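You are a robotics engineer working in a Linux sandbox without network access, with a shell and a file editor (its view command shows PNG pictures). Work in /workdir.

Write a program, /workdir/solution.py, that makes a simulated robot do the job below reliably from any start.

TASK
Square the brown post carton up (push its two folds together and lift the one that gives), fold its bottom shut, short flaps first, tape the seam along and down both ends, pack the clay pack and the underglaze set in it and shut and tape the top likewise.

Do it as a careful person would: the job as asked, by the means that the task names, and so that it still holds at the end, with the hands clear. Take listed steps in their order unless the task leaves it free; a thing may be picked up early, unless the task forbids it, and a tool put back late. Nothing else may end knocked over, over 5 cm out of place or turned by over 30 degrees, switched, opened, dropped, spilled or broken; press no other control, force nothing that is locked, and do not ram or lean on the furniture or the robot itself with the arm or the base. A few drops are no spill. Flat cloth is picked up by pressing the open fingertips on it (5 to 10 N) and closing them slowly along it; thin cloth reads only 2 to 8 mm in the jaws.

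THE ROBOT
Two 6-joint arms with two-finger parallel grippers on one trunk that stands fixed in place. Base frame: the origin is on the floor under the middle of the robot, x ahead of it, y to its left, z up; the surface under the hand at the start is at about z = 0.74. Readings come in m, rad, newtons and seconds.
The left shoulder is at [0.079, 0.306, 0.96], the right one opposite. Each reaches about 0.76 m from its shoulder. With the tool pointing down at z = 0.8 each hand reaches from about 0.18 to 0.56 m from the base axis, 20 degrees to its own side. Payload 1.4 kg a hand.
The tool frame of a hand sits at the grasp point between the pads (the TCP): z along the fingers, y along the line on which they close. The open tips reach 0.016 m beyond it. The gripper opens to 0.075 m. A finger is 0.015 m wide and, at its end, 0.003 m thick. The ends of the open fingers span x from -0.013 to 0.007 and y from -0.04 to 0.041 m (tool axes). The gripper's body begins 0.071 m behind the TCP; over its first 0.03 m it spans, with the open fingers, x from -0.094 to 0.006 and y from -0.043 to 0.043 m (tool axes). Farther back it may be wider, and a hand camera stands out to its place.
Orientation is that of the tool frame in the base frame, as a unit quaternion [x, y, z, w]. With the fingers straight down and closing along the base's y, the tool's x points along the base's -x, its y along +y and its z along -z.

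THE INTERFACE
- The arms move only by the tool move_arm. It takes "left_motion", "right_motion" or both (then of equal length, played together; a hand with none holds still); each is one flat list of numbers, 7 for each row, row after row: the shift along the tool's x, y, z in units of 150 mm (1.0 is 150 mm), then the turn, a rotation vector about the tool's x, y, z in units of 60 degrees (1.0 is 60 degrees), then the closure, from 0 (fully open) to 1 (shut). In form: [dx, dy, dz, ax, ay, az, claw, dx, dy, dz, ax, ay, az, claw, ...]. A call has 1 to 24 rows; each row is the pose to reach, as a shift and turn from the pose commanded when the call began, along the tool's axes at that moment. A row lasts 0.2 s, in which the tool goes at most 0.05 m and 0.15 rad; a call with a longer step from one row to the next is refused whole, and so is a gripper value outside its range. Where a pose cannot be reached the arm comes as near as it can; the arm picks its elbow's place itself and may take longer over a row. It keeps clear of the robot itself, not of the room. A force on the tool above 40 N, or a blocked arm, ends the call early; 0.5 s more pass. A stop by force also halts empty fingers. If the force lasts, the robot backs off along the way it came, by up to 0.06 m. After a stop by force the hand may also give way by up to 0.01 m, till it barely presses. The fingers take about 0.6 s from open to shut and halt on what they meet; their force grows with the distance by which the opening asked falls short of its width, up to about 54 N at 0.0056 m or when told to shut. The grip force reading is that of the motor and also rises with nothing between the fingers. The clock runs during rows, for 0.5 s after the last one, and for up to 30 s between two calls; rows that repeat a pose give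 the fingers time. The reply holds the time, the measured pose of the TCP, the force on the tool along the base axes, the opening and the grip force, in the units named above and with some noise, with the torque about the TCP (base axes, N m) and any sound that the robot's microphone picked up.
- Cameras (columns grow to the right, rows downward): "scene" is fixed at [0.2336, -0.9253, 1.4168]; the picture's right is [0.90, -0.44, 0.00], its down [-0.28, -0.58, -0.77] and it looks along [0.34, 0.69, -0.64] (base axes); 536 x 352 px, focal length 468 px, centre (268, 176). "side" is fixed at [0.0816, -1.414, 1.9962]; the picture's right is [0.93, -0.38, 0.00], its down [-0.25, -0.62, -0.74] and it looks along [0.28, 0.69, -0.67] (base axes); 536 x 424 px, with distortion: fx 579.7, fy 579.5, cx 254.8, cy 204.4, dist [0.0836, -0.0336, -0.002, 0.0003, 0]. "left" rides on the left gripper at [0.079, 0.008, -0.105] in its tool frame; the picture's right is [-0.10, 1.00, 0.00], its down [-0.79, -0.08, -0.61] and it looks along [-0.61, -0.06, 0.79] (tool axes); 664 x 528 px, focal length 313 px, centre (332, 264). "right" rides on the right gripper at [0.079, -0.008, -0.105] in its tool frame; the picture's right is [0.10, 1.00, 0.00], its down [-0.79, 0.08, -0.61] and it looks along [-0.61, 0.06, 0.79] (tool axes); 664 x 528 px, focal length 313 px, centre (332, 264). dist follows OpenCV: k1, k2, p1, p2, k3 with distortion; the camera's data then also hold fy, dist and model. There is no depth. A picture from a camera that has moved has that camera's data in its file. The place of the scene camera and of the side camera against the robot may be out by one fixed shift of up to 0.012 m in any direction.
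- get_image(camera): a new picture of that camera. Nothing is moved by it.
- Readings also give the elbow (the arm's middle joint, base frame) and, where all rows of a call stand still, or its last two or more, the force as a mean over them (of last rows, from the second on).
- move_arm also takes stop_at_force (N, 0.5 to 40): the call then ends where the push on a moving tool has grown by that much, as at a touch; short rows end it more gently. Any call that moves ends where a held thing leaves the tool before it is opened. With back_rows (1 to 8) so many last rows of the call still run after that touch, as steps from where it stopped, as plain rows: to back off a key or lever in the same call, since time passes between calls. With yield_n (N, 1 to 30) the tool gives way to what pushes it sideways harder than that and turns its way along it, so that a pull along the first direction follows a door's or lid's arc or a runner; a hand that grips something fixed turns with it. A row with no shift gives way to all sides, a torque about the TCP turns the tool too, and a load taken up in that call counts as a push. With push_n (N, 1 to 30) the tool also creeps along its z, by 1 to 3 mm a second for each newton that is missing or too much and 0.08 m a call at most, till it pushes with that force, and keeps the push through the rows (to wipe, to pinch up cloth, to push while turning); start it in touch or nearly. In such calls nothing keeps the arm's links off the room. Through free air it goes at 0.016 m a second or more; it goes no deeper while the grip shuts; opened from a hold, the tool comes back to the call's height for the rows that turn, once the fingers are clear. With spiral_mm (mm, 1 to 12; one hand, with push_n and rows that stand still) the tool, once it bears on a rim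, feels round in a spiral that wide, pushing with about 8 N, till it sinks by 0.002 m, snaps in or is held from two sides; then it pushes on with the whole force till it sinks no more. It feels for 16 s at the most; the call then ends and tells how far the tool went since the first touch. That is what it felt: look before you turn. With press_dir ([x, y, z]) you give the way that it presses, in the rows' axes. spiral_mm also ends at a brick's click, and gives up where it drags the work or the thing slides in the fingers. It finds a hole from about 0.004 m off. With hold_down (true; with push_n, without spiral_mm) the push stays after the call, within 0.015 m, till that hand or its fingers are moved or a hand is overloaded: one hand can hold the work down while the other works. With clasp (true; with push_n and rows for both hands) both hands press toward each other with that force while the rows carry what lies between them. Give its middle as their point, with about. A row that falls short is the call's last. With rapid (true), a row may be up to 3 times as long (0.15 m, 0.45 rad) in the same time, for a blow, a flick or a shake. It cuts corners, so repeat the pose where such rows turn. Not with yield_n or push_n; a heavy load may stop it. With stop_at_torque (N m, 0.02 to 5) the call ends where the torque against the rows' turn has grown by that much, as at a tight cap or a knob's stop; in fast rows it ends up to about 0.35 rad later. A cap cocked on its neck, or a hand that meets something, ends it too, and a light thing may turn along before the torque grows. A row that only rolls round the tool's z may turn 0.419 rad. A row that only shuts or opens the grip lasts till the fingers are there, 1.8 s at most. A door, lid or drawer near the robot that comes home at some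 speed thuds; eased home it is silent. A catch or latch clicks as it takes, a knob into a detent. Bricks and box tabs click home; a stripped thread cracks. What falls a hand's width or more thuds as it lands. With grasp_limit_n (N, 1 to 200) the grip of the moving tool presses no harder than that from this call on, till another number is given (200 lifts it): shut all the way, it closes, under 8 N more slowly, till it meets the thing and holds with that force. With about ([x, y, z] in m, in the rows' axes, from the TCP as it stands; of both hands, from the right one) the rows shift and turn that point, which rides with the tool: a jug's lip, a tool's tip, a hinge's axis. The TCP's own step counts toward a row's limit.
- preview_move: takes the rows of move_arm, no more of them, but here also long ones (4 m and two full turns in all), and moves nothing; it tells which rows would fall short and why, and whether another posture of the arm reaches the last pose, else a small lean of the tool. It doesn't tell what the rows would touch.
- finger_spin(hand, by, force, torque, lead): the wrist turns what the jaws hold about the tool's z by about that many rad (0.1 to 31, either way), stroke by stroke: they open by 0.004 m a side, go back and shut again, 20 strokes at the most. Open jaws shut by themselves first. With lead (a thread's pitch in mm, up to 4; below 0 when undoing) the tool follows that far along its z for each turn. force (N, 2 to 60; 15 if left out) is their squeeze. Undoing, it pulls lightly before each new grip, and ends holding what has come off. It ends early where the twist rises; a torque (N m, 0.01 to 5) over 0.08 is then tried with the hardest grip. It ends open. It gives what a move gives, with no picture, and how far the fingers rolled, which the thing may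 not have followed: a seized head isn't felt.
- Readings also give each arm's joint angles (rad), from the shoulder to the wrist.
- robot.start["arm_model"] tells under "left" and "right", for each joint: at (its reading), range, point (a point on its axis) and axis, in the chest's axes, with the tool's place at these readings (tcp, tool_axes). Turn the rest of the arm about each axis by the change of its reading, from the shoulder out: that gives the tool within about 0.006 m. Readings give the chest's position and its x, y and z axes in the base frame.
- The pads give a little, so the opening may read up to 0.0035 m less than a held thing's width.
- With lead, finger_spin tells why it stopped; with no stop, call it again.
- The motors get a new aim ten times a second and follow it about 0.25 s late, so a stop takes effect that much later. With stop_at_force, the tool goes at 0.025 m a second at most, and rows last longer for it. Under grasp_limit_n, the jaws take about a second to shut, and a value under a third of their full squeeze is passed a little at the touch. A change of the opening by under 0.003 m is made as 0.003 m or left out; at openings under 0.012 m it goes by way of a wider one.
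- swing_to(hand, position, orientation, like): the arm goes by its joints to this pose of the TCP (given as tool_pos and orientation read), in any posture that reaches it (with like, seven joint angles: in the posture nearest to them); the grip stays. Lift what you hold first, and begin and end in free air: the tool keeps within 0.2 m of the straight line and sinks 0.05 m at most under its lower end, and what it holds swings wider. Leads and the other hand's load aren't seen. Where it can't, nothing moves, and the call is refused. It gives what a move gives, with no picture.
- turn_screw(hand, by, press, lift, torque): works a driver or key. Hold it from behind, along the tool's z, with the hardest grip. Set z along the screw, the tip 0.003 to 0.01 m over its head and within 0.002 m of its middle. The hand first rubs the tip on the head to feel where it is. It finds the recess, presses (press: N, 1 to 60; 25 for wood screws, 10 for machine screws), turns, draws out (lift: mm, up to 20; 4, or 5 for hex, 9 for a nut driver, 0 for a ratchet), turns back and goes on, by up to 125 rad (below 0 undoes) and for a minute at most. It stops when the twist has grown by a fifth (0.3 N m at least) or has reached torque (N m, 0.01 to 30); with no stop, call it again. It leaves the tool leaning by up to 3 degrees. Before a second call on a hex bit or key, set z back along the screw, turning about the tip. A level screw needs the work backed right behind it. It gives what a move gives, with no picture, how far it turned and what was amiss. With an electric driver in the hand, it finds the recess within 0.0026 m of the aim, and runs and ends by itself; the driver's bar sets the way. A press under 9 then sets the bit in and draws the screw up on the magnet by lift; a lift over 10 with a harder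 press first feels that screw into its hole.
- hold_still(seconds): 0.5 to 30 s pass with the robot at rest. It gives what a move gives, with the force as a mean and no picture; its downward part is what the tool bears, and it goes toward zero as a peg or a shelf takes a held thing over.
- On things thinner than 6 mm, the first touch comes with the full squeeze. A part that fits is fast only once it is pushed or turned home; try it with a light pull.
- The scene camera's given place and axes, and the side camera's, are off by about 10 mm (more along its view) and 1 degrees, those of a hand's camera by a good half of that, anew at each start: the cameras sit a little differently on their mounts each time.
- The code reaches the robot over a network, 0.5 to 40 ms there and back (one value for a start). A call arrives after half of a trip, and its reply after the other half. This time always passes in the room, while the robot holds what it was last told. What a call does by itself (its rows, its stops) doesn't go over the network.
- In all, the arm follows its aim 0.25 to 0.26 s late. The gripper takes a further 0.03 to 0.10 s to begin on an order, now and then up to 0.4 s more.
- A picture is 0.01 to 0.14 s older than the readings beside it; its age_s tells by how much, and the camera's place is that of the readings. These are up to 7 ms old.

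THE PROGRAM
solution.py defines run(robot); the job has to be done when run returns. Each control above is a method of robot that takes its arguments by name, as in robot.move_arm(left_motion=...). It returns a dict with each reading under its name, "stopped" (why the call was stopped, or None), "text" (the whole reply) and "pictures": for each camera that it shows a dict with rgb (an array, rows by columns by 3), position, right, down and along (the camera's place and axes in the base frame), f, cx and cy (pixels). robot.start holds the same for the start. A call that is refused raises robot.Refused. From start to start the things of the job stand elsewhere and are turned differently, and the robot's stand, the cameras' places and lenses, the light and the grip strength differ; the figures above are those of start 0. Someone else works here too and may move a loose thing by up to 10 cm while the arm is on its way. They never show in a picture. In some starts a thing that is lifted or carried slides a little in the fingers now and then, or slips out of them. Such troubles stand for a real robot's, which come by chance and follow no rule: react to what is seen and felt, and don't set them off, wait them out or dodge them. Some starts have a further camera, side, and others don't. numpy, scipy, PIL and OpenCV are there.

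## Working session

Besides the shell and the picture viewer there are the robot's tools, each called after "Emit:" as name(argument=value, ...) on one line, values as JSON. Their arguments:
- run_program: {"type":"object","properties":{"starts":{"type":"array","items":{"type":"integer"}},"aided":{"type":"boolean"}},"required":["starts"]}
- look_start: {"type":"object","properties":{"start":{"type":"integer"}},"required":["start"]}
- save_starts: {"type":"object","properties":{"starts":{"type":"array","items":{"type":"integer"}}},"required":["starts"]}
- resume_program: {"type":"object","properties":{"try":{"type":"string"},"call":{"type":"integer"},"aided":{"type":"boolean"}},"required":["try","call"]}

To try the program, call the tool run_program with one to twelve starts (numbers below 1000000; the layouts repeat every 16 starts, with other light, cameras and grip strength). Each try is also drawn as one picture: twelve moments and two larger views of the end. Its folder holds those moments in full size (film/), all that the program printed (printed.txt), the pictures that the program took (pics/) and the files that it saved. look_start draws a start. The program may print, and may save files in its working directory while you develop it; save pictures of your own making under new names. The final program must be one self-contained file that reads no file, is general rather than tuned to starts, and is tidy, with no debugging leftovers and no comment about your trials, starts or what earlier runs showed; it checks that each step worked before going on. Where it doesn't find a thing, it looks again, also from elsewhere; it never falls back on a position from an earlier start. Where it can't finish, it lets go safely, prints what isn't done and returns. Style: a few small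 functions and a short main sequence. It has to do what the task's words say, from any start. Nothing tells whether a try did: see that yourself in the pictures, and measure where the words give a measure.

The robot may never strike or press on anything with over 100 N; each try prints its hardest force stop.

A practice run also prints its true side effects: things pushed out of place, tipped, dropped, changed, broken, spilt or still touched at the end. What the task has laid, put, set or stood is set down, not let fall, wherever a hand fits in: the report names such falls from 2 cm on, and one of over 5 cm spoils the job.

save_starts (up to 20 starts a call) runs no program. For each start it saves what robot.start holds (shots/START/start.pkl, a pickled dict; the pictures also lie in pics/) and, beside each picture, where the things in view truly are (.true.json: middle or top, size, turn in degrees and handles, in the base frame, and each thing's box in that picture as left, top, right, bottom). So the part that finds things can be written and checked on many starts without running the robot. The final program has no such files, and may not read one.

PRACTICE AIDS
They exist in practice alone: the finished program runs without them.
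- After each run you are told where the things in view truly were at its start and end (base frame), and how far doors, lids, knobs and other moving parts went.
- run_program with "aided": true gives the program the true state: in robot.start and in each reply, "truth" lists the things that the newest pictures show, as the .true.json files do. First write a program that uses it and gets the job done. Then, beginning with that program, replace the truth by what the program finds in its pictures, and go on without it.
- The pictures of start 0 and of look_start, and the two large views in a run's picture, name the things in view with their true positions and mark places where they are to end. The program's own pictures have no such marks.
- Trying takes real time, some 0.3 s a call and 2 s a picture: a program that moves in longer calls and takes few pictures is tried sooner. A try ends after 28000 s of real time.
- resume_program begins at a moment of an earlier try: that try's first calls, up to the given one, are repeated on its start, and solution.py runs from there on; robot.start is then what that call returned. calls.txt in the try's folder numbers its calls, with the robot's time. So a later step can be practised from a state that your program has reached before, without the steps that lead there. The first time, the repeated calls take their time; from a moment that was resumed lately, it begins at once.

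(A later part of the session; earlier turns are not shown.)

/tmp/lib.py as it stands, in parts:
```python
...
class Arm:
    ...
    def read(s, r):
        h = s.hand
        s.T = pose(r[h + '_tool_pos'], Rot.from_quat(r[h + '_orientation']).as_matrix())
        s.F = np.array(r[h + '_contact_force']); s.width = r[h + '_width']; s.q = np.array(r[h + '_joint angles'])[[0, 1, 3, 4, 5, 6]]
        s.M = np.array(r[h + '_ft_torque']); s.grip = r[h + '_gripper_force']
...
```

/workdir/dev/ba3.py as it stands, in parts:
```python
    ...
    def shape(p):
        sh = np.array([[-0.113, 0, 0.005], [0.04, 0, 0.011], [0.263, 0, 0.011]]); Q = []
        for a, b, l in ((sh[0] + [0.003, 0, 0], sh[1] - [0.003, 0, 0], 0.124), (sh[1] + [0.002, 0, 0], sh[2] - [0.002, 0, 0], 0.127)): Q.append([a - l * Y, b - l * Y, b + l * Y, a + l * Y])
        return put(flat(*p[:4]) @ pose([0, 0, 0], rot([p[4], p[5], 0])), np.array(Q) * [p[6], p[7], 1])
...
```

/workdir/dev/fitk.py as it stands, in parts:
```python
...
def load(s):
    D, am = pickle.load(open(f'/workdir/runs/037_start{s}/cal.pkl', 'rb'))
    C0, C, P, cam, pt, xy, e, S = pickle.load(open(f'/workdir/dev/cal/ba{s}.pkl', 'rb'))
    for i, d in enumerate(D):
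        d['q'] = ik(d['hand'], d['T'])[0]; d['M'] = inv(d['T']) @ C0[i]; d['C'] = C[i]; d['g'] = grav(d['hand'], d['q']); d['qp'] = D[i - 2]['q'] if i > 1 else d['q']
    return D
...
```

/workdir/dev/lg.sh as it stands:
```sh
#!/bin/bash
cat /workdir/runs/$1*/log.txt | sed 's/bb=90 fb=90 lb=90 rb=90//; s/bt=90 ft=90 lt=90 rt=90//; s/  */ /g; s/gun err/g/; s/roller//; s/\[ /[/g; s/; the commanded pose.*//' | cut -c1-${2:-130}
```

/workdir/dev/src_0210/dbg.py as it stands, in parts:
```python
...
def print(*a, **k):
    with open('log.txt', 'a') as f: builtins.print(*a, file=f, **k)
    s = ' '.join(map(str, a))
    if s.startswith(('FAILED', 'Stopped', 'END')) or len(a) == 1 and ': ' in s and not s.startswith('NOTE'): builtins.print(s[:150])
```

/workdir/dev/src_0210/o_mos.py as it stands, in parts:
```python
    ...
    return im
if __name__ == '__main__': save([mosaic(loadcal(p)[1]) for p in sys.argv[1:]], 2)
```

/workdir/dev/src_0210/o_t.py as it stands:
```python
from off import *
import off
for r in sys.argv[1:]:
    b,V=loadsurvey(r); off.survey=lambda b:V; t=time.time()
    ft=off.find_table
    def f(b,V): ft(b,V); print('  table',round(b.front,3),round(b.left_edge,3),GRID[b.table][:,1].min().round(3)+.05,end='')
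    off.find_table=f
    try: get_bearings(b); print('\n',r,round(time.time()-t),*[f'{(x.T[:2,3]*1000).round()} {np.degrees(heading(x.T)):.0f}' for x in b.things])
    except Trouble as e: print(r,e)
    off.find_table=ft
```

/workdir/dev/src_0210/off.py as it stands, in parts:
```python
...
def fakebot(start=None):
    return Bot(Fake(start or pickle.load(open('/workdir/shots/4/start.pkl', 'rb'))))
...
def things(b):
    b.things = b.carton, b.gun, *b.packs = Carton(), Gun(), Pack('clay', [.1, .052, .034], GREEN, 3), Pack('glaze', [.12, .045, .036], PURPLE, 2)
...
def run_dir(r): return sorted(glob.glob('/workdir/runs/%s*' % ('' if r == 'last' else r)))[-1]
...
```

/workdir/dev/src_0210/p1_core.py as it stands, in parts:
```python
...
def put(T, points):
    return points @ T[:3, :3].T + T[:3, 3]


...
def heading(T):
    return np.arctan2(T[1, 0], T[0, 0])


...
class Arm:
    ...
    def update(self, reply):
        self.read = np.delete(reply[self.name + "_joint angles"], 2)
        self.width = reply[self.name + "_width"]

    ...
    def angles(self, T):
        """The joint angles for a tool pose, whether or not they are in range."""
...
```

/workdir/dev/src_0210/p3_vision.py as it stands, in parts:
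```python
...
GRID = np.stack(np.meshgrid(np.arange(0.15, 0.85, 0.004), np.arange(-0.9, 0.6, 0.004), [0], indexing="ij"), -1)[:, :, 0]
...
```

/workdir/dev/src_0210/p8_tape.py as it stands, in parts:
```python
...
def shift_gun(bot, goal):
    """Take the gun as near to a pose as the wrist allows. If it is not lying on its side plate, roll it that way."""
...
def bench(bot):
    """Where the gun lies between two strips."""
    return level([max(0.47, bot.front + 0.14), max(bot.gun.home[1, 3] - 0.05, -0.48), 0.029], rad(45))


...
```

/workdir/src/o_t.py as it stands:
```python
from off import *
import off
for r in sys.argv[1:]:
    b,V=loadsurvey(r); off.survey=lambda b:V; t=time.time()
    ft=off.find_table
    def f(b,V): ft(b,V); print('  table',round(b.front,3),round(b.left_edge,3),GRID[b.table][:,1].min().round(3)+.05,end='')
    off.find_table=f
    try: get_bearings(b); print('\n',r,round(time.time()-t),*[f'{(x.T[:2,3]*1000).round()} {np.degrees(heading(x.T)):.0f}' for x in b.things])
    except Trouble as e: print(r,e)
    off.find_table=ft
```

```bash
cd /workdir/src; cat dbg.py; cat off.py; python3 o_t.py 083_start9; ls ../runs/083_start9 | head -30
```

```text
# ======== dev layer
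import sys, os, pickle, base64, time, zlib
np.set_printoptions(precision=4, suppress=True, linewidth=200)
class Proxy:
    def __init__(s, robot, n): s._r, s.n, s.start, s.Refused, s.t, s.last = robot, n, robot.start, robot.Refused, 0, robot.start
    def __getattr__(s, k):
        f = getattr(s._r, k)
        def g(*a, **kw):
            s.n += 1
            r = f(*a, **kw); s.t = r.get('time', s.t); s.seen = r
            if k != 'get_image': s.last = r
            for l in r.get('text', '').split('\n'):
                if k != 'get_image' and not l.startswith(('time', 'stops so', 'left_', 'right_', 'chest', 'left joints', 'right joints')): print('NOTE', s.n, l[:200])
            return r
        return g
def begin(robot):
    if RESUME is None: return Bot(Proxy(robot, 0))
    d = pickle.loads(zlib.decompress(base64.b64decode(RESUME))); b = Bot.__new__(Bot); b.robot = Proxy(robot, d['n']); b.heard_snap = False; b.__dict__.update(d['bot'])
    b.arms = b.left, b.right = Arm.__new__(Arm), Arm.__new__(Arm); b.things = []
    for c, v in d['things']:
        t = globals()[c]; t = t.__new__(t); t.__dict__.update(v); t.views = []; t.__dict__.setdefault('home', t.T); b.things.append(t)
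    b.carton, b.gun, *b.packs = b.things
    for a, s in zip(b.arms, d['arms']): a.__dict__.update(s); a.bot = b; a.low, a.high = LOW + np.maximum(a.zero, 0), HIGH + np.minimum(a.zero, 0); a.holds = None if s['holds'] is None else b.things[s['holds']]
    return b
def ck(b, name):
    plain = {k: v for k, v in b.__dict__.items() if k not in ('robot', 'arms', 'left', 'right', 'things', 'carton', 'gun', 'packs')}
    arms = [dict({k: v for k, v in a.__dict__.items() if k != 'bot'}, holds=None if a.holds is None else b.things.index(a.holds)) for a in b.arms]
    if os.path.exists(f'ck_{name}.pkl'): name += f'_{b.robot.n}'
    open(f'ck_{name}.pkl', 'wb').write(zlib.compress(pickle.dumps(dict(n=b.robot.n, bot=plain, things=[(type(t).__name__, {k: v for k, v in t.__dict__.items() if k != 'views'}) for t in b.things], arms=arms))))
    print('CK', name, b.robot.n, 't', round(b.robot.t))
def tr(r): return {t['name'].replace('brown post carton ', ''): t for t in r.get('truth', [])}
def truth(b, cams=('scene',)):
    out = {}
    for c in cams: out.update(tr(b.robot.get_image(camera=c)))
    return out
def show(t, tag=''):
    s = str(tag) + ' '
    for n, v in sorted(t.items(), key=lambda k: k[0].split()[::-1]):
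        if 'now' in v and ('flap' in n and abs(v['now']) > 3 or n == 'left wall'): s += ''.join(w[0] for w in n.split())[:2] + '=%.0f ' % v['now']
    for n in ('brown post carton',):
        if n in t: v = t[n]; s += f"| {v['centre']} y{v['yaw']:.0f} t{v['tilt']} "
    g = t.get('red tape gun')
    print(s, *([g['centre'], g['yaw'], g.get('tilt')] if g and GUNLOG else []))
GUNLOG = False
def st(b, tag='', end='\n'):
    r = b.robot.last
    print(tag, *[f"{a.name[0].upper()} {(put(a.T, TIPS) * 1000).round().astype(int)} F{np.array(r[a.name + '_contact_force']).round().astype(int)}" for a in b.arms], end=end)
_reach = Arm.reach
LEAN = {}
def _logreach(s, T):
    q = _reach(s, T)
    if s.margin(T) < 0:
        d = between(T @ pose(TIPS), s.place(q) @ pose(TIPS)); k = (s.name, getattr(s.bot.robot, 'n', 0))
        LEAN[k] = max(LEAN.get(k, (0,)), (round(float(np.degrees(norm(d[3:]))), 1), round(float(norm(d[:3]) * 1000), 1), T[:3, 3].round(2).tolist(), np.degrees(s.angles(T)).round().tolist()))
    return q
Arm.reach = _logreach
_send = Bot.send
def _logsend(s, orders, **kw):
    for k, v in LEAN.items():
        if v[0] > float(os.environ.get("LEANMIN", 8)) and v[2][2] < 0.2 or v[1] > 4: print('LEAN', k, v)
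    LEAN.clear(); return _send(s, orders, **kw)
Bot.send = _logsend
_short = Arm.short_of
def _logshort(s, T):
    d = _short(s, T)
    if d > 0.006 and sys._getframe(1).f_code.co_name != 'settle': print('SHORT', s.name, s.bot.robot.n, ((put(T, TIPS) - put(s.T, TIPS)) * 1000).round(), 'F', np.round(s.bot.robot.last[s.name + '_contact_force']), np.degrees(s.q).round(), np.degrees(s.sent - s.order(s.q)).round(1))
    return d
Arm.short_of = _logshort
def dumpviews(views, name, extra=None):
    pickle.dump(([dict(hand=v.arm.name, read=v.read, png=cv2.imencode('.png', v.rgb)[1], C=v.C, f=v.f, centre=v.centre) for v in views], extra), open(name + '.pkl', 'wb'))
VIEWS = []
_vinit = View.__init__
def _loginit(s, arm):
    _vinit(s, arm); s.truth = tr(getattr(arm.bot.robot, 'seen', {})); TRUTH.update(s.truth); s.n = getattr(arm.bot.robot, 'n', 0); VIEWS.append(s)
View.__init__ = _loginit
TRUTH = {}
NAMES = {'carton': 'brown post carton', 'tape gun': 'red tape gun'}
_fit = Thing.fit
FITS = []; QUIET = False; SEARCH = False
_find = find
def find(bot, thing, views, *a):
    global QUIET
    QUIET = True; n = len(FITS)
    try: _find(bot, thing, views, *a)
    finally: QUIET = False; del FITS[n + (len(views) < 12):]
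    t = {}
    for v in views: t.update(v.truth)
    g = t.get(NAMES.get(thing.name, thing.name), {})
    print('found', len(views), thing.name, (thing.T[:3, 3] * 1000).round(), 'y', np.degrees(heading(thing.T)).round(), 'up', thing.T[2, :3].round(2), 'true', g.get('centre'), g.get('yaw'), g.get('tilt'))
def _f(s, views, *a, **k):
    before = (s.T.copy(), s.joints.copy()); r = _fit(s, views, *a, **k); t = {}
    for v in views: t.update(v.truth)
    g = t.get(NAMES.get(s.name, s.name), {}); p = put(s.T, -0.0765 * Z) if s.name == 'carton' else s.T[:3, 3]
    if QUIET: FITS.append((s.name, [v.n for v in views], before, (s.T, s.joints), a, t))
    elif r or not SEARCH:
        print(f"fit {views[-1].n} {s.name[:6]} {int(r)} f{s.filled:.2f} s{s.sharp:.2f} {(s.T[:3, 3] * 1000).round().astype(int)} y{np.degrees(heading(s.T)):.0f}", *(['err', ((p + 0.74 * Z - g['centre']) * 1000).round().astype(int), 'y', g['yaw']] if g else []), np.degrees(s.joints).round().astype(int) if len(s.joints) else '')
        if s.name == 'carton': show(t, '    true')
        FITS.append((s.name, [v.n for v in views], before, (s.T, s.joints), a, t))
    return r
Thing.fit = _f
def dump():
    keep = {n for f in FITS for n in f[1]}
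    pickle.dump(({v.n: dict(hand=v.arm.name, read=v.read, png=cv2.imencode('.png', v.rgb)[1], C=v.C, f=v.f, centre=v.centre, grey=getattr(v.arm, 'grey', None), free=cv2.imencode('.png', v.free)[1], truth=v.truth) for v in VIEWS if v.n in keep or hasattr(v, 'keep')}, FITS), open('views.pkl', 'wb'))
def steps(b, *fs):
    try:
        for f in fs:
            f(b); ck(b, f.__name__ + '2' * int(f in (shut_flaps, tape_seam) and b.carton.T[2, 1] > 0))
    except Trouble as e: print('FAILED', f.__name__, e)
    finally: dump()
def see(b, tag='', cams=('scene',)): st(b, tag, ' '); t = truth(b, cams); show(t); return t
DEV = False
def rep(b, tag):
    g = b.gun; P = b.right.T @ inv(g.hand); t = truth(b) if '-0.008' in tag else {}; r = b.robot.last; c = t.get('red tape gun', {}).get('centre')
    print(tag, 'roller', (put(inv(b.carton.lid) @ P, g.ROLLER) * 1000).round().astype(int), 'F', np.round(r['right_contact_force']), 'L', (put(b.left.T, TIPS) * 1000).round().astype(int), np.round(r['left_contact_force']).astype(int), 'gun err', ((P[:3, 3] + 0.74 * Z - c) * 1000).round() if c else None, end=' '); show(t)
import builtins
def print(*a, **k):
    with open('log.txt', 'a') as f: builtins.print(*a, file=f, **k)
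    s = ' '.join(map(str, a))
    if s.startswith(('FAILED', 'Stopped', 'END')) or len(a) == 1 and ': ' in s and not s.startswith('NOTE'): builtins.print(s[:150])
"""offline helpers"""
import glob, pickle, sys, time, os
import numpy as np
exec(''.join(open(f).read() for f in sorted(glob.glob('/workdir/src/p[0-9]_*.py'))))
np.set_printoptions(precision=4, suppress=True, linewidth=200)
class Fake:
    def __init__(s, start): s.start = start
    def get_image(s, camera): return s.reply
def fakebot(start=None):
    return Bot(Fake(start or pickle.load(open('/workdir/shots/4/start.pkl', 'rb'))))
def loadviews(b, path, keepC=True):
    L, extra = pickle.load(open(path, 'rb')); out = []
    for d in L:
        r = dict(b.robot.start); r[d['hand'] + '_joint angles'] = np.insert(d['read'], 2, 0)
        r['pictures'] = {d['hand']: dict(rgb=cv2.imdecode(d['png'], 1), f=d['f'], cx=d['centre'][0] + .5, cy=d['centre'][1] + .5)}
        b.robot.reply = r; getattr(b, d['hand']).read = d['read']; v = View(getattr(b, d['hand'])); out.append(v)
        if keepC: v.C = d['C']
    return out
def save(ims, cols=3, sc=1.0):
    ims = [cv2.resize(i, None, fx=sc, fy=sc, interpolation=cv2.INTER_AREA if sc < 1 else cv2.INTER_CUBIC) for i in ims]
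    h = max(i.shape[0] for i in ims); w = max(i.shape[1] for i in ims); cols = min(cols, len(ims))
    out = np.zeros((h * ((len(ims) + cols - 1) // cols), w * cols, 3), np.uint8)
    for k, i in enumerate(ims): out[k // cols * h:k // cols * h + i.shape[0], k % cols * w:k % cols * w + i.shape[1]] = i
    cv2.imwrite('/workdir/v/a.png', out[:, :, ::-1]); print(out.shape)
def loadcal(path):
    start, T = pickle.load(open(path + '/survey.pkl', 'rb'))[1]
    b = fakebot(start); V = loadviews(b, path + '/survey.pkl'); Cs, E = pickle.load(open(path + '/cal.pk', 'rb'))
    for v, C in zip(V, Cs): v.C = C
    for a, e in zip(b.arms, E): a.zero, a.base, a.skew = e
    return b, V, T
def draw(v, *things):
    im = v.rgb.copy()
    for t in things:
        E = put(t.T, t.edges(t.joints)); F = put(t.T, t.faces(t.joints))
        P = np.vstack([np.linspace(a, b, int(norm(b - a) / 0.004) + 2) for a, b in E])
        for u in v.project(P[~hidden(P, F, v.C[:3, 3])]):
            if (u > 0).all() and (u < [663, 527]).all(): im[int(u[1] + .5), int(u[0] + .5)] = (0, 255, 255)
    return im
def desc(t): return f"{t.name[:6]} {(t.T[:3, 3] * 1000).round(1)} yaw {np.degrees(heading(t.T)):.1f} z-axis {np.degrees(t.T[:2, 2]).round(2)} {np.degrees(t.joints).round().astype(int) if len(t.joints) else ''}"
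def things(b):
    b.things = b.carton, b.gun, *b.packs = Carton(), Gun(), Pack('clay', [.1, .052, .034], GREEN, 3), Pack('glaze', [.12, .045, .036], PURPLE, 2)
class OV(View):
    def __init__(s, d, n):
        s.__dict__.update(d); s.n = n; s.rgb = cv2.imdecode(d['png'], 1); s.free = cv2.imdecode(d['free'], 0); s.arm = type('A', (), dict(grey=d['grey'], name=d['hand'], side=1 if d['hand'] == 'right' else -1))
        r, g, b = np.log(cv2.GaussianBlur(s.rgb.astype(np.float32), (0, 0), 0.7) + 25).transpose(2, 0, 1); s.tone = np.dstack([r - b, 2 * g - r - b, 0.2 * (r + g + b)])
def run_dir(r): return sorted(glob.glob('/workdir/runs/%s*' % ('' if r == 'last' else r)))[-1]
def loadfits(r):
    V, F = pickle.load(open(run_dir(r) + '/views.pkl', 'rb')); return {n: OV(d, n) for n, d in V.items()}, F
def make(name, state):
    t = Carton() if name == 'carton' else Gun() if name == 'tape gun' else Pack(name, [.1, .052, .034], GREEN, 3) if 'clay' in name else Pack(name, [.12, .045, .036], PURPLE, 1.5)
    t.T, t.joints = state[0].copy(), state[1].copy(); return t
def tint(v, t):
    im = draw(v, t); m = t.mask(v); e = (m > 0) & (cv2.erode(m, np.ones((3, 3))) == 0); im[e] = (255, 255, 0); return im
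def crop(v, t, im, n=330):
    c = v.project(t.T[:3, 3]); x, y = np.clip(c - n // 2, 0, [664 - n, 528 - n]).astype(int); return im[y:y + n, x:x + n]
def refit(V, f, spread=None):
    t = make(f[0], f[2]); r = t.fit([V[n] for n in f[1]], *([spread] if spread is not None else f[4])); print(f[1][-1], int(r), f'f{t.filled:.2f} s{t.sharp:.2f}', desc(t)); return t
DEV = True
import json
def loadsurvey(r, n=24):
    d = run_dir(r) + '/pics/'; fs = sorted(glob.glob(d + '*_left.json') + glob.glob(d + '*_right.json')); J = [json.load(open(f)) for f in fs]
    b = fakebot(); out = []
    for f, j in list(zip(fs, J))[2:2 + n]:
        arm = getattr(b, f.split('_')[-1][:-5]); C = pose(np.array(j['position']) - 0.74 * Z, np.column_stack([j[k] for k in ('right', 'down', 'along')]))
        arm.read = arm.angles(C @ inv(arm.mount))
        b.robot.reply = dict(pictures={arm.name: dict(rgb=cv2.imread(f[:-4] + 'png')[..., ::-1].copy(), f=j['f'], cx=j['cx'], cy=j['cy'])}); out.append(View(arm))
    return b, out
def cached(r):
    b, V = loadsurvey(r); Cs, G, b.table = pickle.load(open(f'/workdir/v/{r}.pk', 'rb'))
    for v, C in zip(V, Cs): v.C = C
    b.left.grey, b.right.grey = G
    return b, V
  table 0.354 0.3 -0.06999999999999999083_start9 the carton was not found
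calls.txt
film
film.png
log.txt
pics
printed.txt
solution.py
views.pkl
```

```bash
cd /workdir; dev/lg.sh 083_start3 150 | tail -150 | head -110
```

```text
found 12 carton [517. -158. 73.] y -90.0 up [-0. -0.02 1. ] true [0.525, -0.16, 0.742] -90.0 0
found 12 carton [487. -155. 87.] y -90.0 up [0. 0.01 1. ] true [0.525, -0.16, 0.742] -90.0 0
found 24 tape gun [530. -578. 29.] y 11.0 up [0. 0. 1.] true [0.554, -0.581, 0.769] 10.0 0
found 24 clay pack [373. 35. 17.] y 96.0 up [0. 0. 1.] true [0.399, 0.032, 0.757] 96.0 0
found 24 underglaze set [559. 176. 18.] y 21.0 up [0. 0. 1.] true [0.585, 0.172, 0.758] 21.0 0
CK get_bearings 36 t 40
fit 40 underg 1 f0.99 s0.88 [563 178 19] y21 err [-22 6 1] y 21.0 
fit 64 underg 1 f0.98 s0.84 [474 259 18] y-91 err [-23 3 0] y -90.0 
fit 68 clay p 1 f0.97 s0.83 [374 37 17] y97 err [-25 5 0] y 96.0 
NOTE 80 stopped in row 4 (left hand): the held thing left the tool
moving the clay pack aside: stopped in row 4 (left hand): the held thing left the tool
found 6 clay pack [388. 93. 17.] y 98.0 up [0. 0. 1.] true [0.414, 0.09, 0.757] 98.0 0
fit 100 clay p 1 f0.99 s0.86 [388 95 16] y98 err [-26 5 -1] y 98.0 
fit 124 clay p 1 f0.88 s0.86 [374 257 17] y91 err [-25 2 0] y 90.0 
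fit 127 carton 1 f0.95 s0.57 [502 -160 78] y-90 err [-23 0 0] y -90.0 [2 0 0 0 0 0 0 0 0]
 true | [0.525, -0.16, 0.742] y-90 t0 
fit 144 carton 0 f0.72 s0.17 [502 -160 78] y-90 err [0 -128 0] y -90.0 [2 0 0 0 0 0 0 0 0]
 true lw=2 | [0.502, -0.032, 0.742] y-90 t0 
fit 147 carton 0 f0.73 s0.25 [502 -160 78] y-90 err [0 -128 0] y -90.0 [2 0 0 0 0 0 0 0 0]
 true lw=2 | [0.502, -0.032, 0.742] y-90 t0 
fit 150 carton 0 f0.74 s0.24 [502 -160 78] y-90 err [0 -128 0] y -90.0 [2 0 0 0 0 0 0 0 0]
 true lw=2 | [0.502, -0.032, 0.742] y-90 t0 
found 6 carton [476. -28. 78.] y -90.0 up [0. 0. 1.] true [0.502, -0.032, 0.742] -90.0 0
CK make_room 150 t 222
over L [354 -44 4] F[0 2 12] R [452 -48 94] F[-3 -3 1] lw=133 | [0.506, -0.02, 0.742] y-87 t0 
fit 192 carton 1 f0.97 s0.58 [480 -15 78] y-87 err [-25 5 0] y -87.0 [89 0 0 0 0 0 0 0 0]
 true lw=90 | [0.505, -0.02, 0.742] y-87 t0 
CK square_up 192 t 296
pinch 0.0027 L [278 215 310] F[1 0 1] R [385 -26 176] F[-1 -2 2] bb=-10 ft=4 lw=89 | [0.499, -0.015, 0.746] y-88 t4 
hung L [278 215 310] F[1 1 0] R [505 -39 267] F[-5 -2 -4] lw=87 | [0.401, -0.026, 0.865] y-90 t75 
down L [278 215 310] F[1 0 0] R [528 -38 234] F[5 2 3] bb=10 ft=5 lw=90 | [0.414, -0.029, 0.866] y-91 t86 
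fit 213 carton 1 f0.98 s0.78 [450 -29 127] y-92 err [-22 3 1] y -92.0 [87 0 0 0 0 0 0 0 0]
 true lw=87 | [0.396, -0.029, 0.866] y-92 t90 
fit 213 carton 0 f0.81 s0.39 [480 -15 78] y-87 err [84 14 -124] y -92.0 [89 0 0 0 0 0 0 0 0]
 true lw=87 | [0.396, -0.029, 0.866] y-92 t90 
CK bottom_up 213 t 326
short 90 L [456 25 203] F[-2 5 2] R [449 -86 200] F[0 -2 4] lb=65 rb=67 lw=87 | [0.395, -0.033, 0.866] y-89 t90 
short in L [455 29 120] F[-3 0 1] R [446 -93 117] F[1 1 3] lb=142 rb=143 lw=88 | [0.395, -0.033, 0.866] y-89 t90 
fit 225 carton 1 f0.98 s0.79 [449 -32 127] y-90 err [-23 2 1] y -90.0 [88 0 97 0 95 0 0 0 0]
 true lb=94 rb=95 lw=87 | [0.395, -0.034, 0.866] y-90 t90 
CK short 225 t 366
pinch 0.0027 L [280 219 310] F[0 0 1] R [524 -118 218] F[-1 2 1] lb=91 rb=93 lw=87 | [0.392, -0.032, 0.866] y-90 t90 
far L [280 219 310] F[1 -1 1] R [482 -104 181] F[0 -1 8] bb=75 lb=89 rb=88 lw=91 | [0.396, -0.031, 0.866] y-90 t90 
near [1. 0. -4.] [1. 1. -8.] L [436 -15 184] F[-1 0 5] R [486 -103 182] F[-1 -1 6] bb=76 fb=89 lb=90 rb=90 bt=4 lw=92 | [0.401, -0.03, 0.866] y-91 t90
fit 264 carton 1 f0.98 s0.76 [452 -25 127] y-90 err [-24 4 1] y -90.0 [90 50 97 46 95 0 0 0 0]
 true bb=44 fb=53 lb=87 rb=88 lw=91 | [0.399, -0.029, 0.866] y-90 t90 
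CK shut_flaps 264 t 437
CK short_264 264 t 437
fit 266 tape g 1 f0.85 s0.64 [533 -578 29] y11 err [-21 3 0] y 10.0 
NOTE 269 stopped in row 4 (right hand): the arm was blocked
laying the tape gun in its place: stopped in row 4 (right hand): the arm was blocked
NOTE 272 stopped in row 5 (right hand): the force on the tool passed its limit at 40 N (the readings are from after the stop)
NOTE 275 stopped in row 6 (right hand): the force on the tool passed its limit at 40 N (the readings are from after the stop)
NOTE 280 stopped in row 14 (right hand): the arm was blocked
fit 283 tape g 0 f0.62 s0.45 [533 -578 29] y11 err [-21 3 0] y 10.0 
fit 285 tape g 0 f0.57 s0.41 [533 -578 29] y11 err [-21 3 0] y 10.0 
fit 287 tape g 0 f0.61 s0.41 [533 -578 29] y11 err [-21 3 0] y 10.0 
taping: the tape gun was not found
fit 303 carton 1 f0.98 s0.78 [451 -25 127] y-90 err [-24 4 1] y -90.0 [90 50 97 46 95 0 0 0 0]
 true bb=44 fb=53 lb=87 rb=88 lw=91 | [0.399, -0.029, 0.866] y-90 t90 
fit 306 carton 1 f0.98 s0.73 [452 -26 127] y-90 err [-24 3 1] y -90.0 [91 50 97 58 95 0 0 0 0]
 true bb=44 fb=53 lb=87 rb=88 lw=91 | [0.399, -0.029, 0.866] y-90 t90 
CK short_306 306 t 540
fit 308 tape g 1 f0.85 s0.64 [535 -578 29] y10 err [-19 3 0] y 10.0 
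NOTE 311 stopped in row 4 (right hand): the arm was blocked
laying the tape gun in its place: stopped in row 4 (right hand): the arm was blocked
NOTE 315 stopped in row 5 (right hand): the force on the tool passed its limit at 40 N (the readings are from after the stop)
fit 321 tape g 0 f0.09 s0.29 [535 -578 29] y10 
fit 323 tape g 0 f0.57 s0.55 [535 -578 29] y10 err [-19 3 0] y 9.0 
fit 325 tape g 0 f0.62 s0.52 [535 -578 29] y10 err [-19 3 0] y 9.0 
taping: the tape gun was not found
fit 341 carton 1 f0.98 s0.81 [452 -26 127] y-90 err [-24 3 1] y -90.0 [91 50 97 58 95 0 0 0 0]
 true bb=44 fb=53 lb=87 rb=88 lw=91 | [0.399, -0.029, 0.866] y-90 t90 
fit 344 carton 1 f0.98 s0.73 [452 -26 127] y-90 err [-24 3 1] y -90.0 [91 51 97 58 95 0 0 0 0]
 true bb=44 fb=53 lb=87 rb=88 lw=91 | [0.399, -0.029, 0.866] y-90 t90 
CK short_344 344 t 646
fit 346 tape g 1 f0.83 s0.65 [535 -577 29] y10 err [-19 4 0] y 9.0 
fit 350 tape g 0 f0.49 s0.24 [535 -577 29] y10 err [-19 4 0] y 9.0 
laying the tape gun in its place: the tape gun is no longer where it was
NOTE 351 stopped in row 5 (right hand): the force on the tool passed its limit at 40 N (the readings are from after the stop)
NOTE 354 stopped in row 5 (right hand): the force on the tool passed its limit at 40 N (the readings are from after the stop)
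NOTE 359 stopped in row 15 (right hand): the arm was blocked
taping: the tape gun was not found
fit 382 carton 1 f0.98 s0.72 [450 -25 127] y-90 err [-25 4 1] y -90.0 [91 51 97 58 95 0 0 0 0]
 true bb=44 fb=53 lb=87 rb=88 lw=91 | [0.399, -0.029, 0.866] y-90 t90 
fit 385 carton 1 f0.99 s0.79 [452 -26 127] y-90 err [-24 3 1] y -90.0 [91 51 97 58 95 0 0 0 0]
 true bb=44 fb=53 lb=87 rb=88 lw=91 | [0.399, -0.029, 0.866] y-90 t90 
CK short_385 385 t 750
found 3 tape gun [538. -578. 29.] y 9.0 up [0. 0. 1.] true [0.554, -0.581, 0.769] 9.0 0
NOTE 394 stopped in row 4 (right hand): the arm was blocked
laying the tape gun in its place: stopped in row 4 (right hand): the arm was blocked
NOTE 397 stopped in row 5 (right hand): the force on the tool passed its limit at 40 N (the readings are from after the stop)
NOTE 400 stopped in row 5 (right hand): the force on the tool passed its limit at 40 N (the readings are from after the stop)
NOTE 405 stopped in row 15 (right hand): the arm was blocked
fit 408 tape g 0 f0.64 s0.44 [538 -578 29] y9 err [-16 3 0] y 9.0 
fit 410 tape g 0 f0.56 s0.41 [538 -578 29] y9 err [-16 3 0] y 9.0 
fit 412 tape g 0 f0.55 s0.41 [538 -578 29] y9 err [-16 3 0] y 9.0 
taping: the tape gun was not found
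fit 428 carton 1 f0.99 s0.71 [453 -31 127] y-91 err [-22 0 1] y -90.0 [91 51 97 58 95 0 0 0 0]
 true bb=44 fb=53 lb=87 rb=88 lw=91 | [0.399, -0.029, 0.866] y-90 t90 
fit 431 carton 1 f0.98 s0.74 [451 -27 127] y-90 err [-24 2 1] y -90.0 [91 51 97 57 95 0 0 0 0]
 true bb=44 fb=53 lb=87 rb=88 lw=91 | [0.399, -0.029, 0.866] y-90 t90 
CK short_431 431 t 882
fit 433 tape g 1 f0.84 s0.66 [535 -576 29] y10 err [-19 5 0] y 9.0 
NOTE 436 stopped in row 4 (right hand): the arm was blocked
laying the tape gun in its place: stopped in row 4 (right hand): the arm was blocked
NOTE 439 stopped in row 5 (right hand): the force on the tool passed its limit at 40 N (the readings are from after the stop)
NOTE 442 stopped in row 6 (right hand): the force on the tool passed its limit at 40 N (the readings are from after the stop)
NOTE 447 stopped in row 15 (right hand): the arm was blocked
fit 450 tape g 0 f0.71 s0.43 [535 -576 29] y10 err [-19 5 0] y 9.0 
```

View /workdir/runs/083_start3/film.png

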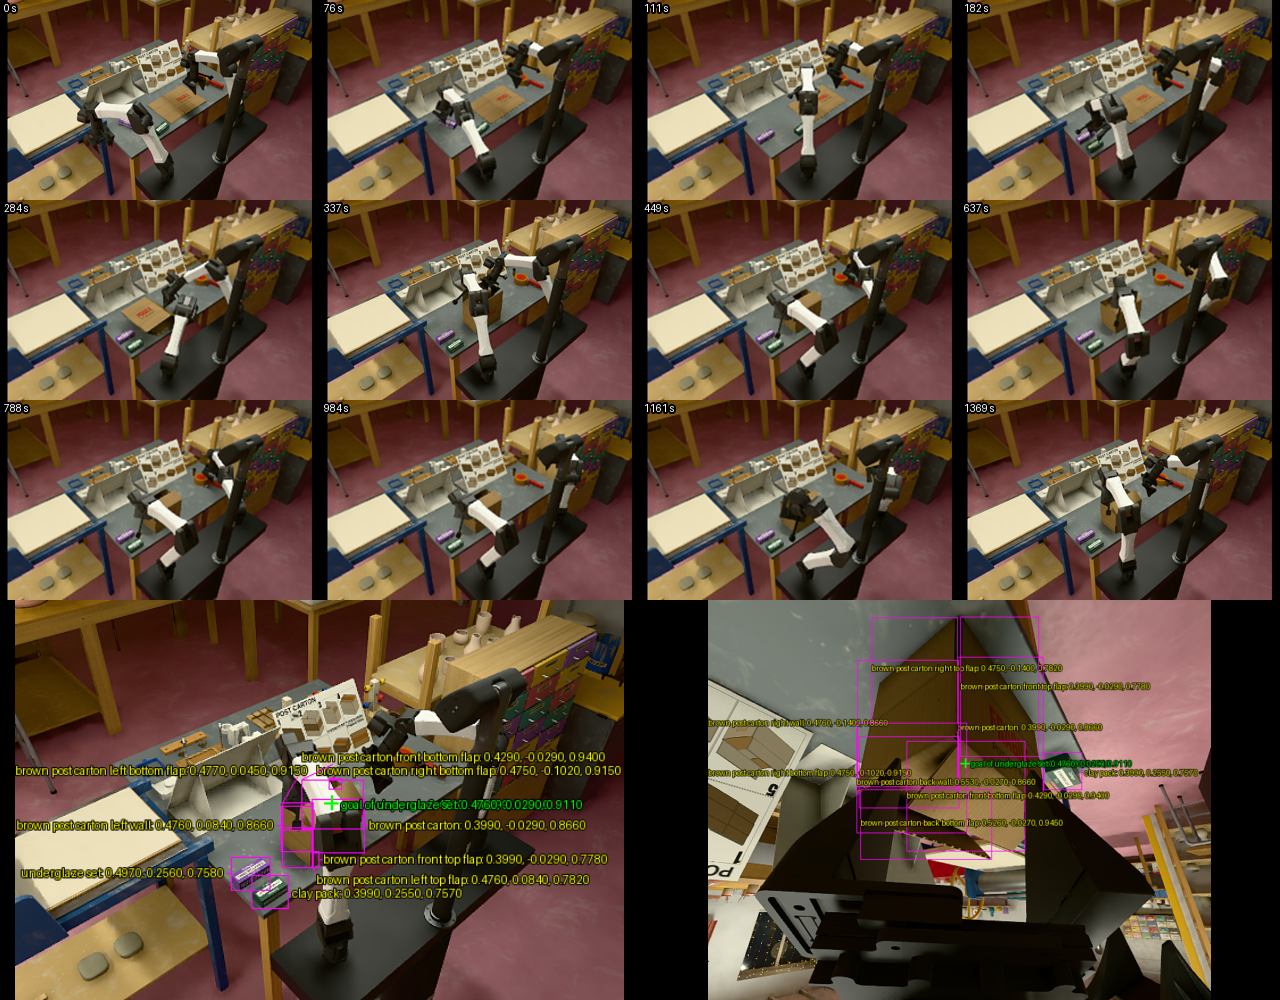

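```bash
cd /workdir; sed -n 264,285p runs/083_start3/calls.txt | cut -c1-220; ls runs/083_start3/pics | sed -n 1,400p | tr '\n' ' ' | sed 's/[0-9]*_[a-z]*.json //g' | cut -c1-1200
```

```text
264 436.9 s get_image
265 441.7 s move_arm
266 441.8 s get_image
267 442.9 s move_arm
268 446.1 s move_arm
269 448.0 s move_arm
270 448.7 s swing_to
271 449.5 s swing_to
272 450.9 s move_arm
273 451.6 s swing_to
274 452.4 s swing_to
275 454.3 s move_arm
276 455.1 s swing_to
277 455.8 s swing_to
278 457.6 s move_arm
279 458.7 s move_arm
280 462.6 s move_arm
281 463.4 s swing_to
282 464.1 s swing_to
283 464.1 s get_image
284 466.8 s move_arm
285 466.9 s get_image
000_left.png 000_right.png 000_scene.png 000_side.png 002_left.png 003_right.png 006_left.png 007_right.png 009_left.png 010_right.png 013_left.png 014_right.png 016_left.png 017_right.png 020_left.png 021_right.png 023_left.png 024_right.png 027_left.png 028_right.png 030_left.png 031_right.png 034_left.png 035_right.png 037_left.png 038_right.png 041_left.png 042_right.png 047_left.png 077_left.png 082_left.png 106_left.png 107_right.png 110_left.png 111_right.png 113_left.png 114_right.png 119_left.png 146_left.png 148_left.png 149_right.png 168_left.png 169_right.png 171_left.png 172_right.png 174_left.png 175_right.png 213_scene.png 220_left.png 221_right.png 231_scene.png 233_scene.png 238_scene.png 242_left.png 243_right.png 249_scene.png 251_scene.png 256_left.png 257_right.png 268_scene.png 271_scene.png 287_scene.png 297_left.png 298_right.png 300_right.png 318_right.png 320_right.png 322_right.png 325_left.png 326_right.png 328_left.png 329_right.png 331_left.png 332_right.png 339_left.png 340_right.png 342_left.png 343_right.png 345_right.png 359_right.png 361_right.png 363_right.png 366_left.png 367_right.png 369_left.png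 370_right.png 372_left.png 373_right.png 380_le
```

```bash
cd /workdir; ls runs/083_start3/film; python3 - <<'E'
import cv2,glob,numpy as np
fs=sorted(glob.glob('runs/083_start3/film/*.png')); ims=[cv2.imread(f) for f in fs]; print([i.shape for i in ims][:3])
h,w=ims[0].shape[:2]
c=[cv2.resize(i[:int(h*.6),int(w*.5):],None,fx=1.3,fy=1.3) for i in (ims[6],ims[7],ims[8],ims[9])]
cv2.imwrite('v/a.png',np.vstack([np.hstack(c[:2]),np.hstack(c[2:])]))
E
```

```text
00_0s.png
01_76s.png
02_111s.png
03_182s.png
04_284s.png
05_337s.png
06_449s.png
07_637s.png
08_788s.png
09_984s.png
10_1161s.png
11_1369s.png
[(400, 640, 3), (400, 640, 3), (400, 640, 3)]
```

View /workdir/v/a.png

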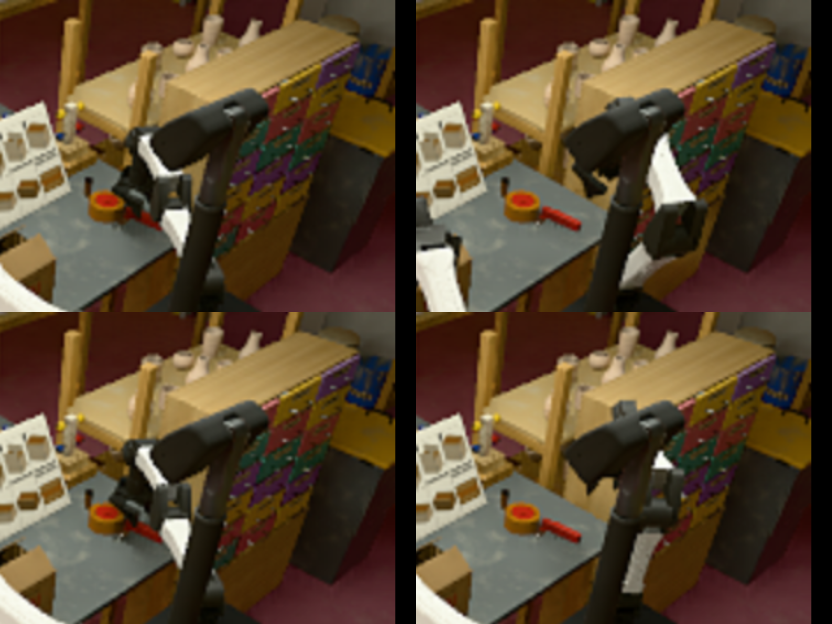

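```bash
cd /workdir/src; cat > o_g.py <<'E'
from off import *
import zlib
def loadck(r, name):
    d = pickle.loads(zlib.decompress(open(run_dir(r) + f'/ck_{name}.pkl', 'rb').read())); b = fakebot(); b.__dict__.update(d['bot']); b.things = []
    for c, v in d['things']:
        t = globals()[c]; t = t.__new__(t); t.__dict__.update(v); t.views = []; b.things.append(t)
    b.carton, b.gun, *b.packs = b.things
    for a, s in zip(b.arms, d['arms']): a.__dict__.update(s); a.bot = b; a.holds = None if s['holds'] is None else b.things[s['holds']]
    return b
if __name__ == '__main__':
    import off
    b = loadck(sys.argv[1], sys.argv[2]); print('front', b.front, 'left', b.left_edge, 'right', GRID[b.table][:, 1].min() + .05, np.degrees(b.right.zero).round(1), b.right.base[:3,3])
    def pk(arm, gun, G):
        T = gun.T @ G; print('grasp', T[:3, 3], 'z', T[:3, 2], 'x', T[:3, 0], 'q', np.degrees(arm.angles(T)).round(), 'cam', put(T, np.array([0.1, 0, -0.105])), 'wrist', put(T, np.array([-0.044, 0, -0.166])))
    def cr(arm, P, *a): print('place', P[:3, 3], np.degrees(heading(P)))
    off.pick, off.carry = pk, cr
    off.shift_gun(b, off.bench(b))
E
python3 o_g.py 083_start3 shut_flaps; python3 o_g.py 076_start3 shut_flaps;  for r in 083_start10 083_start12 083_start13 083_start15 076_start1 076_start4 076_start6 076_start7 076_start8; do echo $r; python3 o_g.py $r shut_flaps; done; python3 - <<'E'
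import json
j=json.load(open('/workdir/runs/083_start3/pics/318_right.json')); print({k:j[k] for k in ('position','along')})
E
```

```text
front 0.3260000000000002 left 0.32400000000000106 right -0.7659999999999999 [ 0.  -0.7  0.1  9.8 -2.2 -1.6] [ 0.0754 -0.3044  0.214 ]
grasp [ 0.4499 -0.611   0.03  ] z [ 0.  0. -1.] x [-0.9808 -0.195   0.    ] q [-36.  67.  46.  66.  90. -47.] cam [ 0.3518 -0.6305  0.135 ] wrist [ 0.4931 -0.6024  0.196 ]
place [ 0.47  -0.48   0.029] 45.0
083_start10
front 0.30200000000000016 left 0.42000000000000115 right -0.6779999999999998 [ 0.  -0.1  0.5 -1.7 -1.6 -0.3] [ 0.0582 -0.3042  0.2237]
grasp [ 0.4215 -0.4956  0.03  ] z [ 0.  0. -1.] x [-0.9806 -0.1958  0.    ] q [-24.  51.  82.  48.  90. -36.] cam [ 0.3234 -0.5152  0.135 ] wrist [ 0.4646 -0.487   0.196 ]
place [ 0.47  -0.48   0.029] 45.0
083_start12
front 0.29400000000000015 left 0.41600000000000115 right -0.6899999999999998 [ 0.4 -0.4  0.4  0.6  2.3 -2.4] [ 0.0574 -0.3023  0.2222]
grasp [ 0.407  -0.4297  0.03  ] z [ 0.  0. -1.] x [-0.9905 -0.1374  0.    ] q [-17.  44.  94.  42.  90. -25.] cam [ 0.308  -0.4434  0.135 ] wrist [ 0.4506 -0.4237  0.196 ]
place [ 0.47   -0.4517  0.029 ] 45.0
083_start13
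front 0.30200000000000016 left 0.3680000000000011 right -0.7259999999999999 [ 0.3 -0.5  0.7 -0.9 -0.1 -0.9] [ 0.0604 -0.3024  0.2187]
grasp [ 0.436  -0.5743  0.03  ] z [ 0.  0. -1.] x [-0.9047 -0.4261  0.    ] q [-31.  60.  63.  57.  91. -57.] cam [ 0.3455 -0.6169  0.135 ] wrist [ 0.4758 -0.5556  0.196 ]
place [ 0.47  -0.48   0.029] 45.0
083_start15
front 0.3460000000000002 left 0.3640000000000011 right -0.7379999999999999 [0.2 0.1 0.2 0.5 3.6 0.3] [ 0.0619 -0.3016  0.22  ]
grasp [ 0.4663 -0.5644  0.03  ] z [ 0.  0. -1.] x [-0.9986 -0.0533  0.    ] q [-30.  71.  42.  68.  91. -33.] cam [ 0.3664 -0.5697  0.135 ] wrist [ 0.5102 -0.5621  0.196 ]
place [ 0.486 -0.48   0.029] 45.0
076_start1
front 0.3420000000000002 left 0.3680000000000011 right -0.7219999999999999 [ 0.1 -0.7 -0.1  1.6  0.1  2.8] [ 0.0548 -0.303   0.2167]
grasp [ 0.466  -0.6023  0.029 ] z [ 0.3282  0.0961 -0.9397] x [-0.9018 -0.264  -0.342 ] q [-38.  59.  64.  45.  74. -52.] cam [ 0.3413 -0.6388  0.0935] wrist [ 0.4512 -0.6067  0.2001]
place [ 0.482 -0.48   0.029] 45.0
076_start4
front 0.30200000000000016 left 0.42400000000000115 right -0.6819999999999998 [ 0.  -0.1  0.1  0.6 -1.7 -1.5] [ 0.0664 -0.3021  0.2222]
grasp [ 0.4507 -0.5631  0.03  ] z [ 0.  0. -1.] x [-0.8732 -0.4873  0.    ] q [-30.  60.  64.  57.  90. -59.] cam [ 0.3634 -0.6118  0.135 ] wrist [ 0.4892 -0.5416  0.196 ]
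place [ 0.47  -0.48   0.029] 45.0
076_start6
front 0.30200000000000016 left 0.42000000000000115 right -0.6779999999999998 [ 0.1 -0.3  0.2 -2.5 -0.9 -3.3] [ 0.0522 -0.3017  0.2235]
grasp [ 0.4362 -0.4941  0.03  ] z [ 0.  0. -1.] x [-0.9436 -0.3311  0.    ] q [-23.  54.  75.  51.  90. -42.] cam [ 0.3419 -0.5272  0.135 ] wrist [ 0.4777 -0.4795  0.196 ]
place [ 0.47  -0.48   0.029] 45.0
076_start7
front 0.28600000000000014 left 0.3640000000000011 right -0.7299999999999999 [-0.  -0.2 -0.   1.8  0.9  2. ] [ 0.0548 -0.3041  0.2216]
grasp [ 0.416  -0.5584  0.03  ] z [ 0.  0. -1.] x [-0.9843 -0.1767  0.    ] q [-31.  57.  70.  54.  90. -42.] cam [ 0.3176 -0.5761  0.135 ] wrist [ 0.4593 -0.5506  0.196 ]
place [ 0.47  -0.48   0.029] 45.0
076_start8
front 0.29800000000000015 left 0.31600000000000106 right -0.6659999999999998 [ 0.3  0.1 -0.4  1.2  2.8  0.5] [ 0.0618 -0.3019  0.2193]
grasp [ 0.3962 -0.6694  0.03  ] z [ 0.  0. -1.] x [-0.9833 -0.1822  0.    ] q [-44.  72.  39.  69.  91. -54.] cam [ 0.2978 -0.6876  0.135 ] wrist [ 0.4394 -0.6614  0.196 ]
place [ 0.47  -0.48   0.029] 45.0
{'position': [0.156, -0.4755, 1.1351], 'along': [0.8999, -0.3755, -0.2218]}Traceback (most recent call last):
  File "/workdir/src/o_g.py", line 12, in <module>
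    b = loadck(sys.argv[1], sys.argv[2]); print('front', b.front, 'left', b.left_edge, 'right', GRID[b.table][:, 1].min() + .05, np.degrees(b.right.zero).round(1), b.right.base[:3,3])
  File "/workdir/src/o_g.py", line 4, in loadck
    d = pickle.loads(zlib.decompress(open(run_dir(r) + f'/ck_{name}.pkl', 'rb').read())); b = fakebot(); b.__dict__.update(d['bot']); b.things = []
                                     ~~~~^^^^^^^^^^^^^^^^^^^^^^^^^^^^^^^^^^^^^^
FileNotFoundError: [Errno 2] No such file or directory: '/workdir/runs/076_start3/ck_shut_flaps.pkl'
```

```bash
cd /workdir; python3 - <<'E'
import cv2,glob,numpy as np
d='runs/083_start3/pics/'
c=[cv2.imread(d+f) for f in ('000_scene.png','300_right.png','318_right.png','000_side.png')]
c=[cv2.resize(i,(600,int(600*i.shape[0]/i.shape[1]))) for i in c]
H=max(i.shape[0] for i in c); c=[cv2.copyMakeBorder(i,0,H-i.shape[0],0,0,0) for i in c]
cv2.imwrite('v/a.png',np.vstack([np.hstack(c[:2]),np.hstack(c[2:])]))
E
```

```text
(no output)
```

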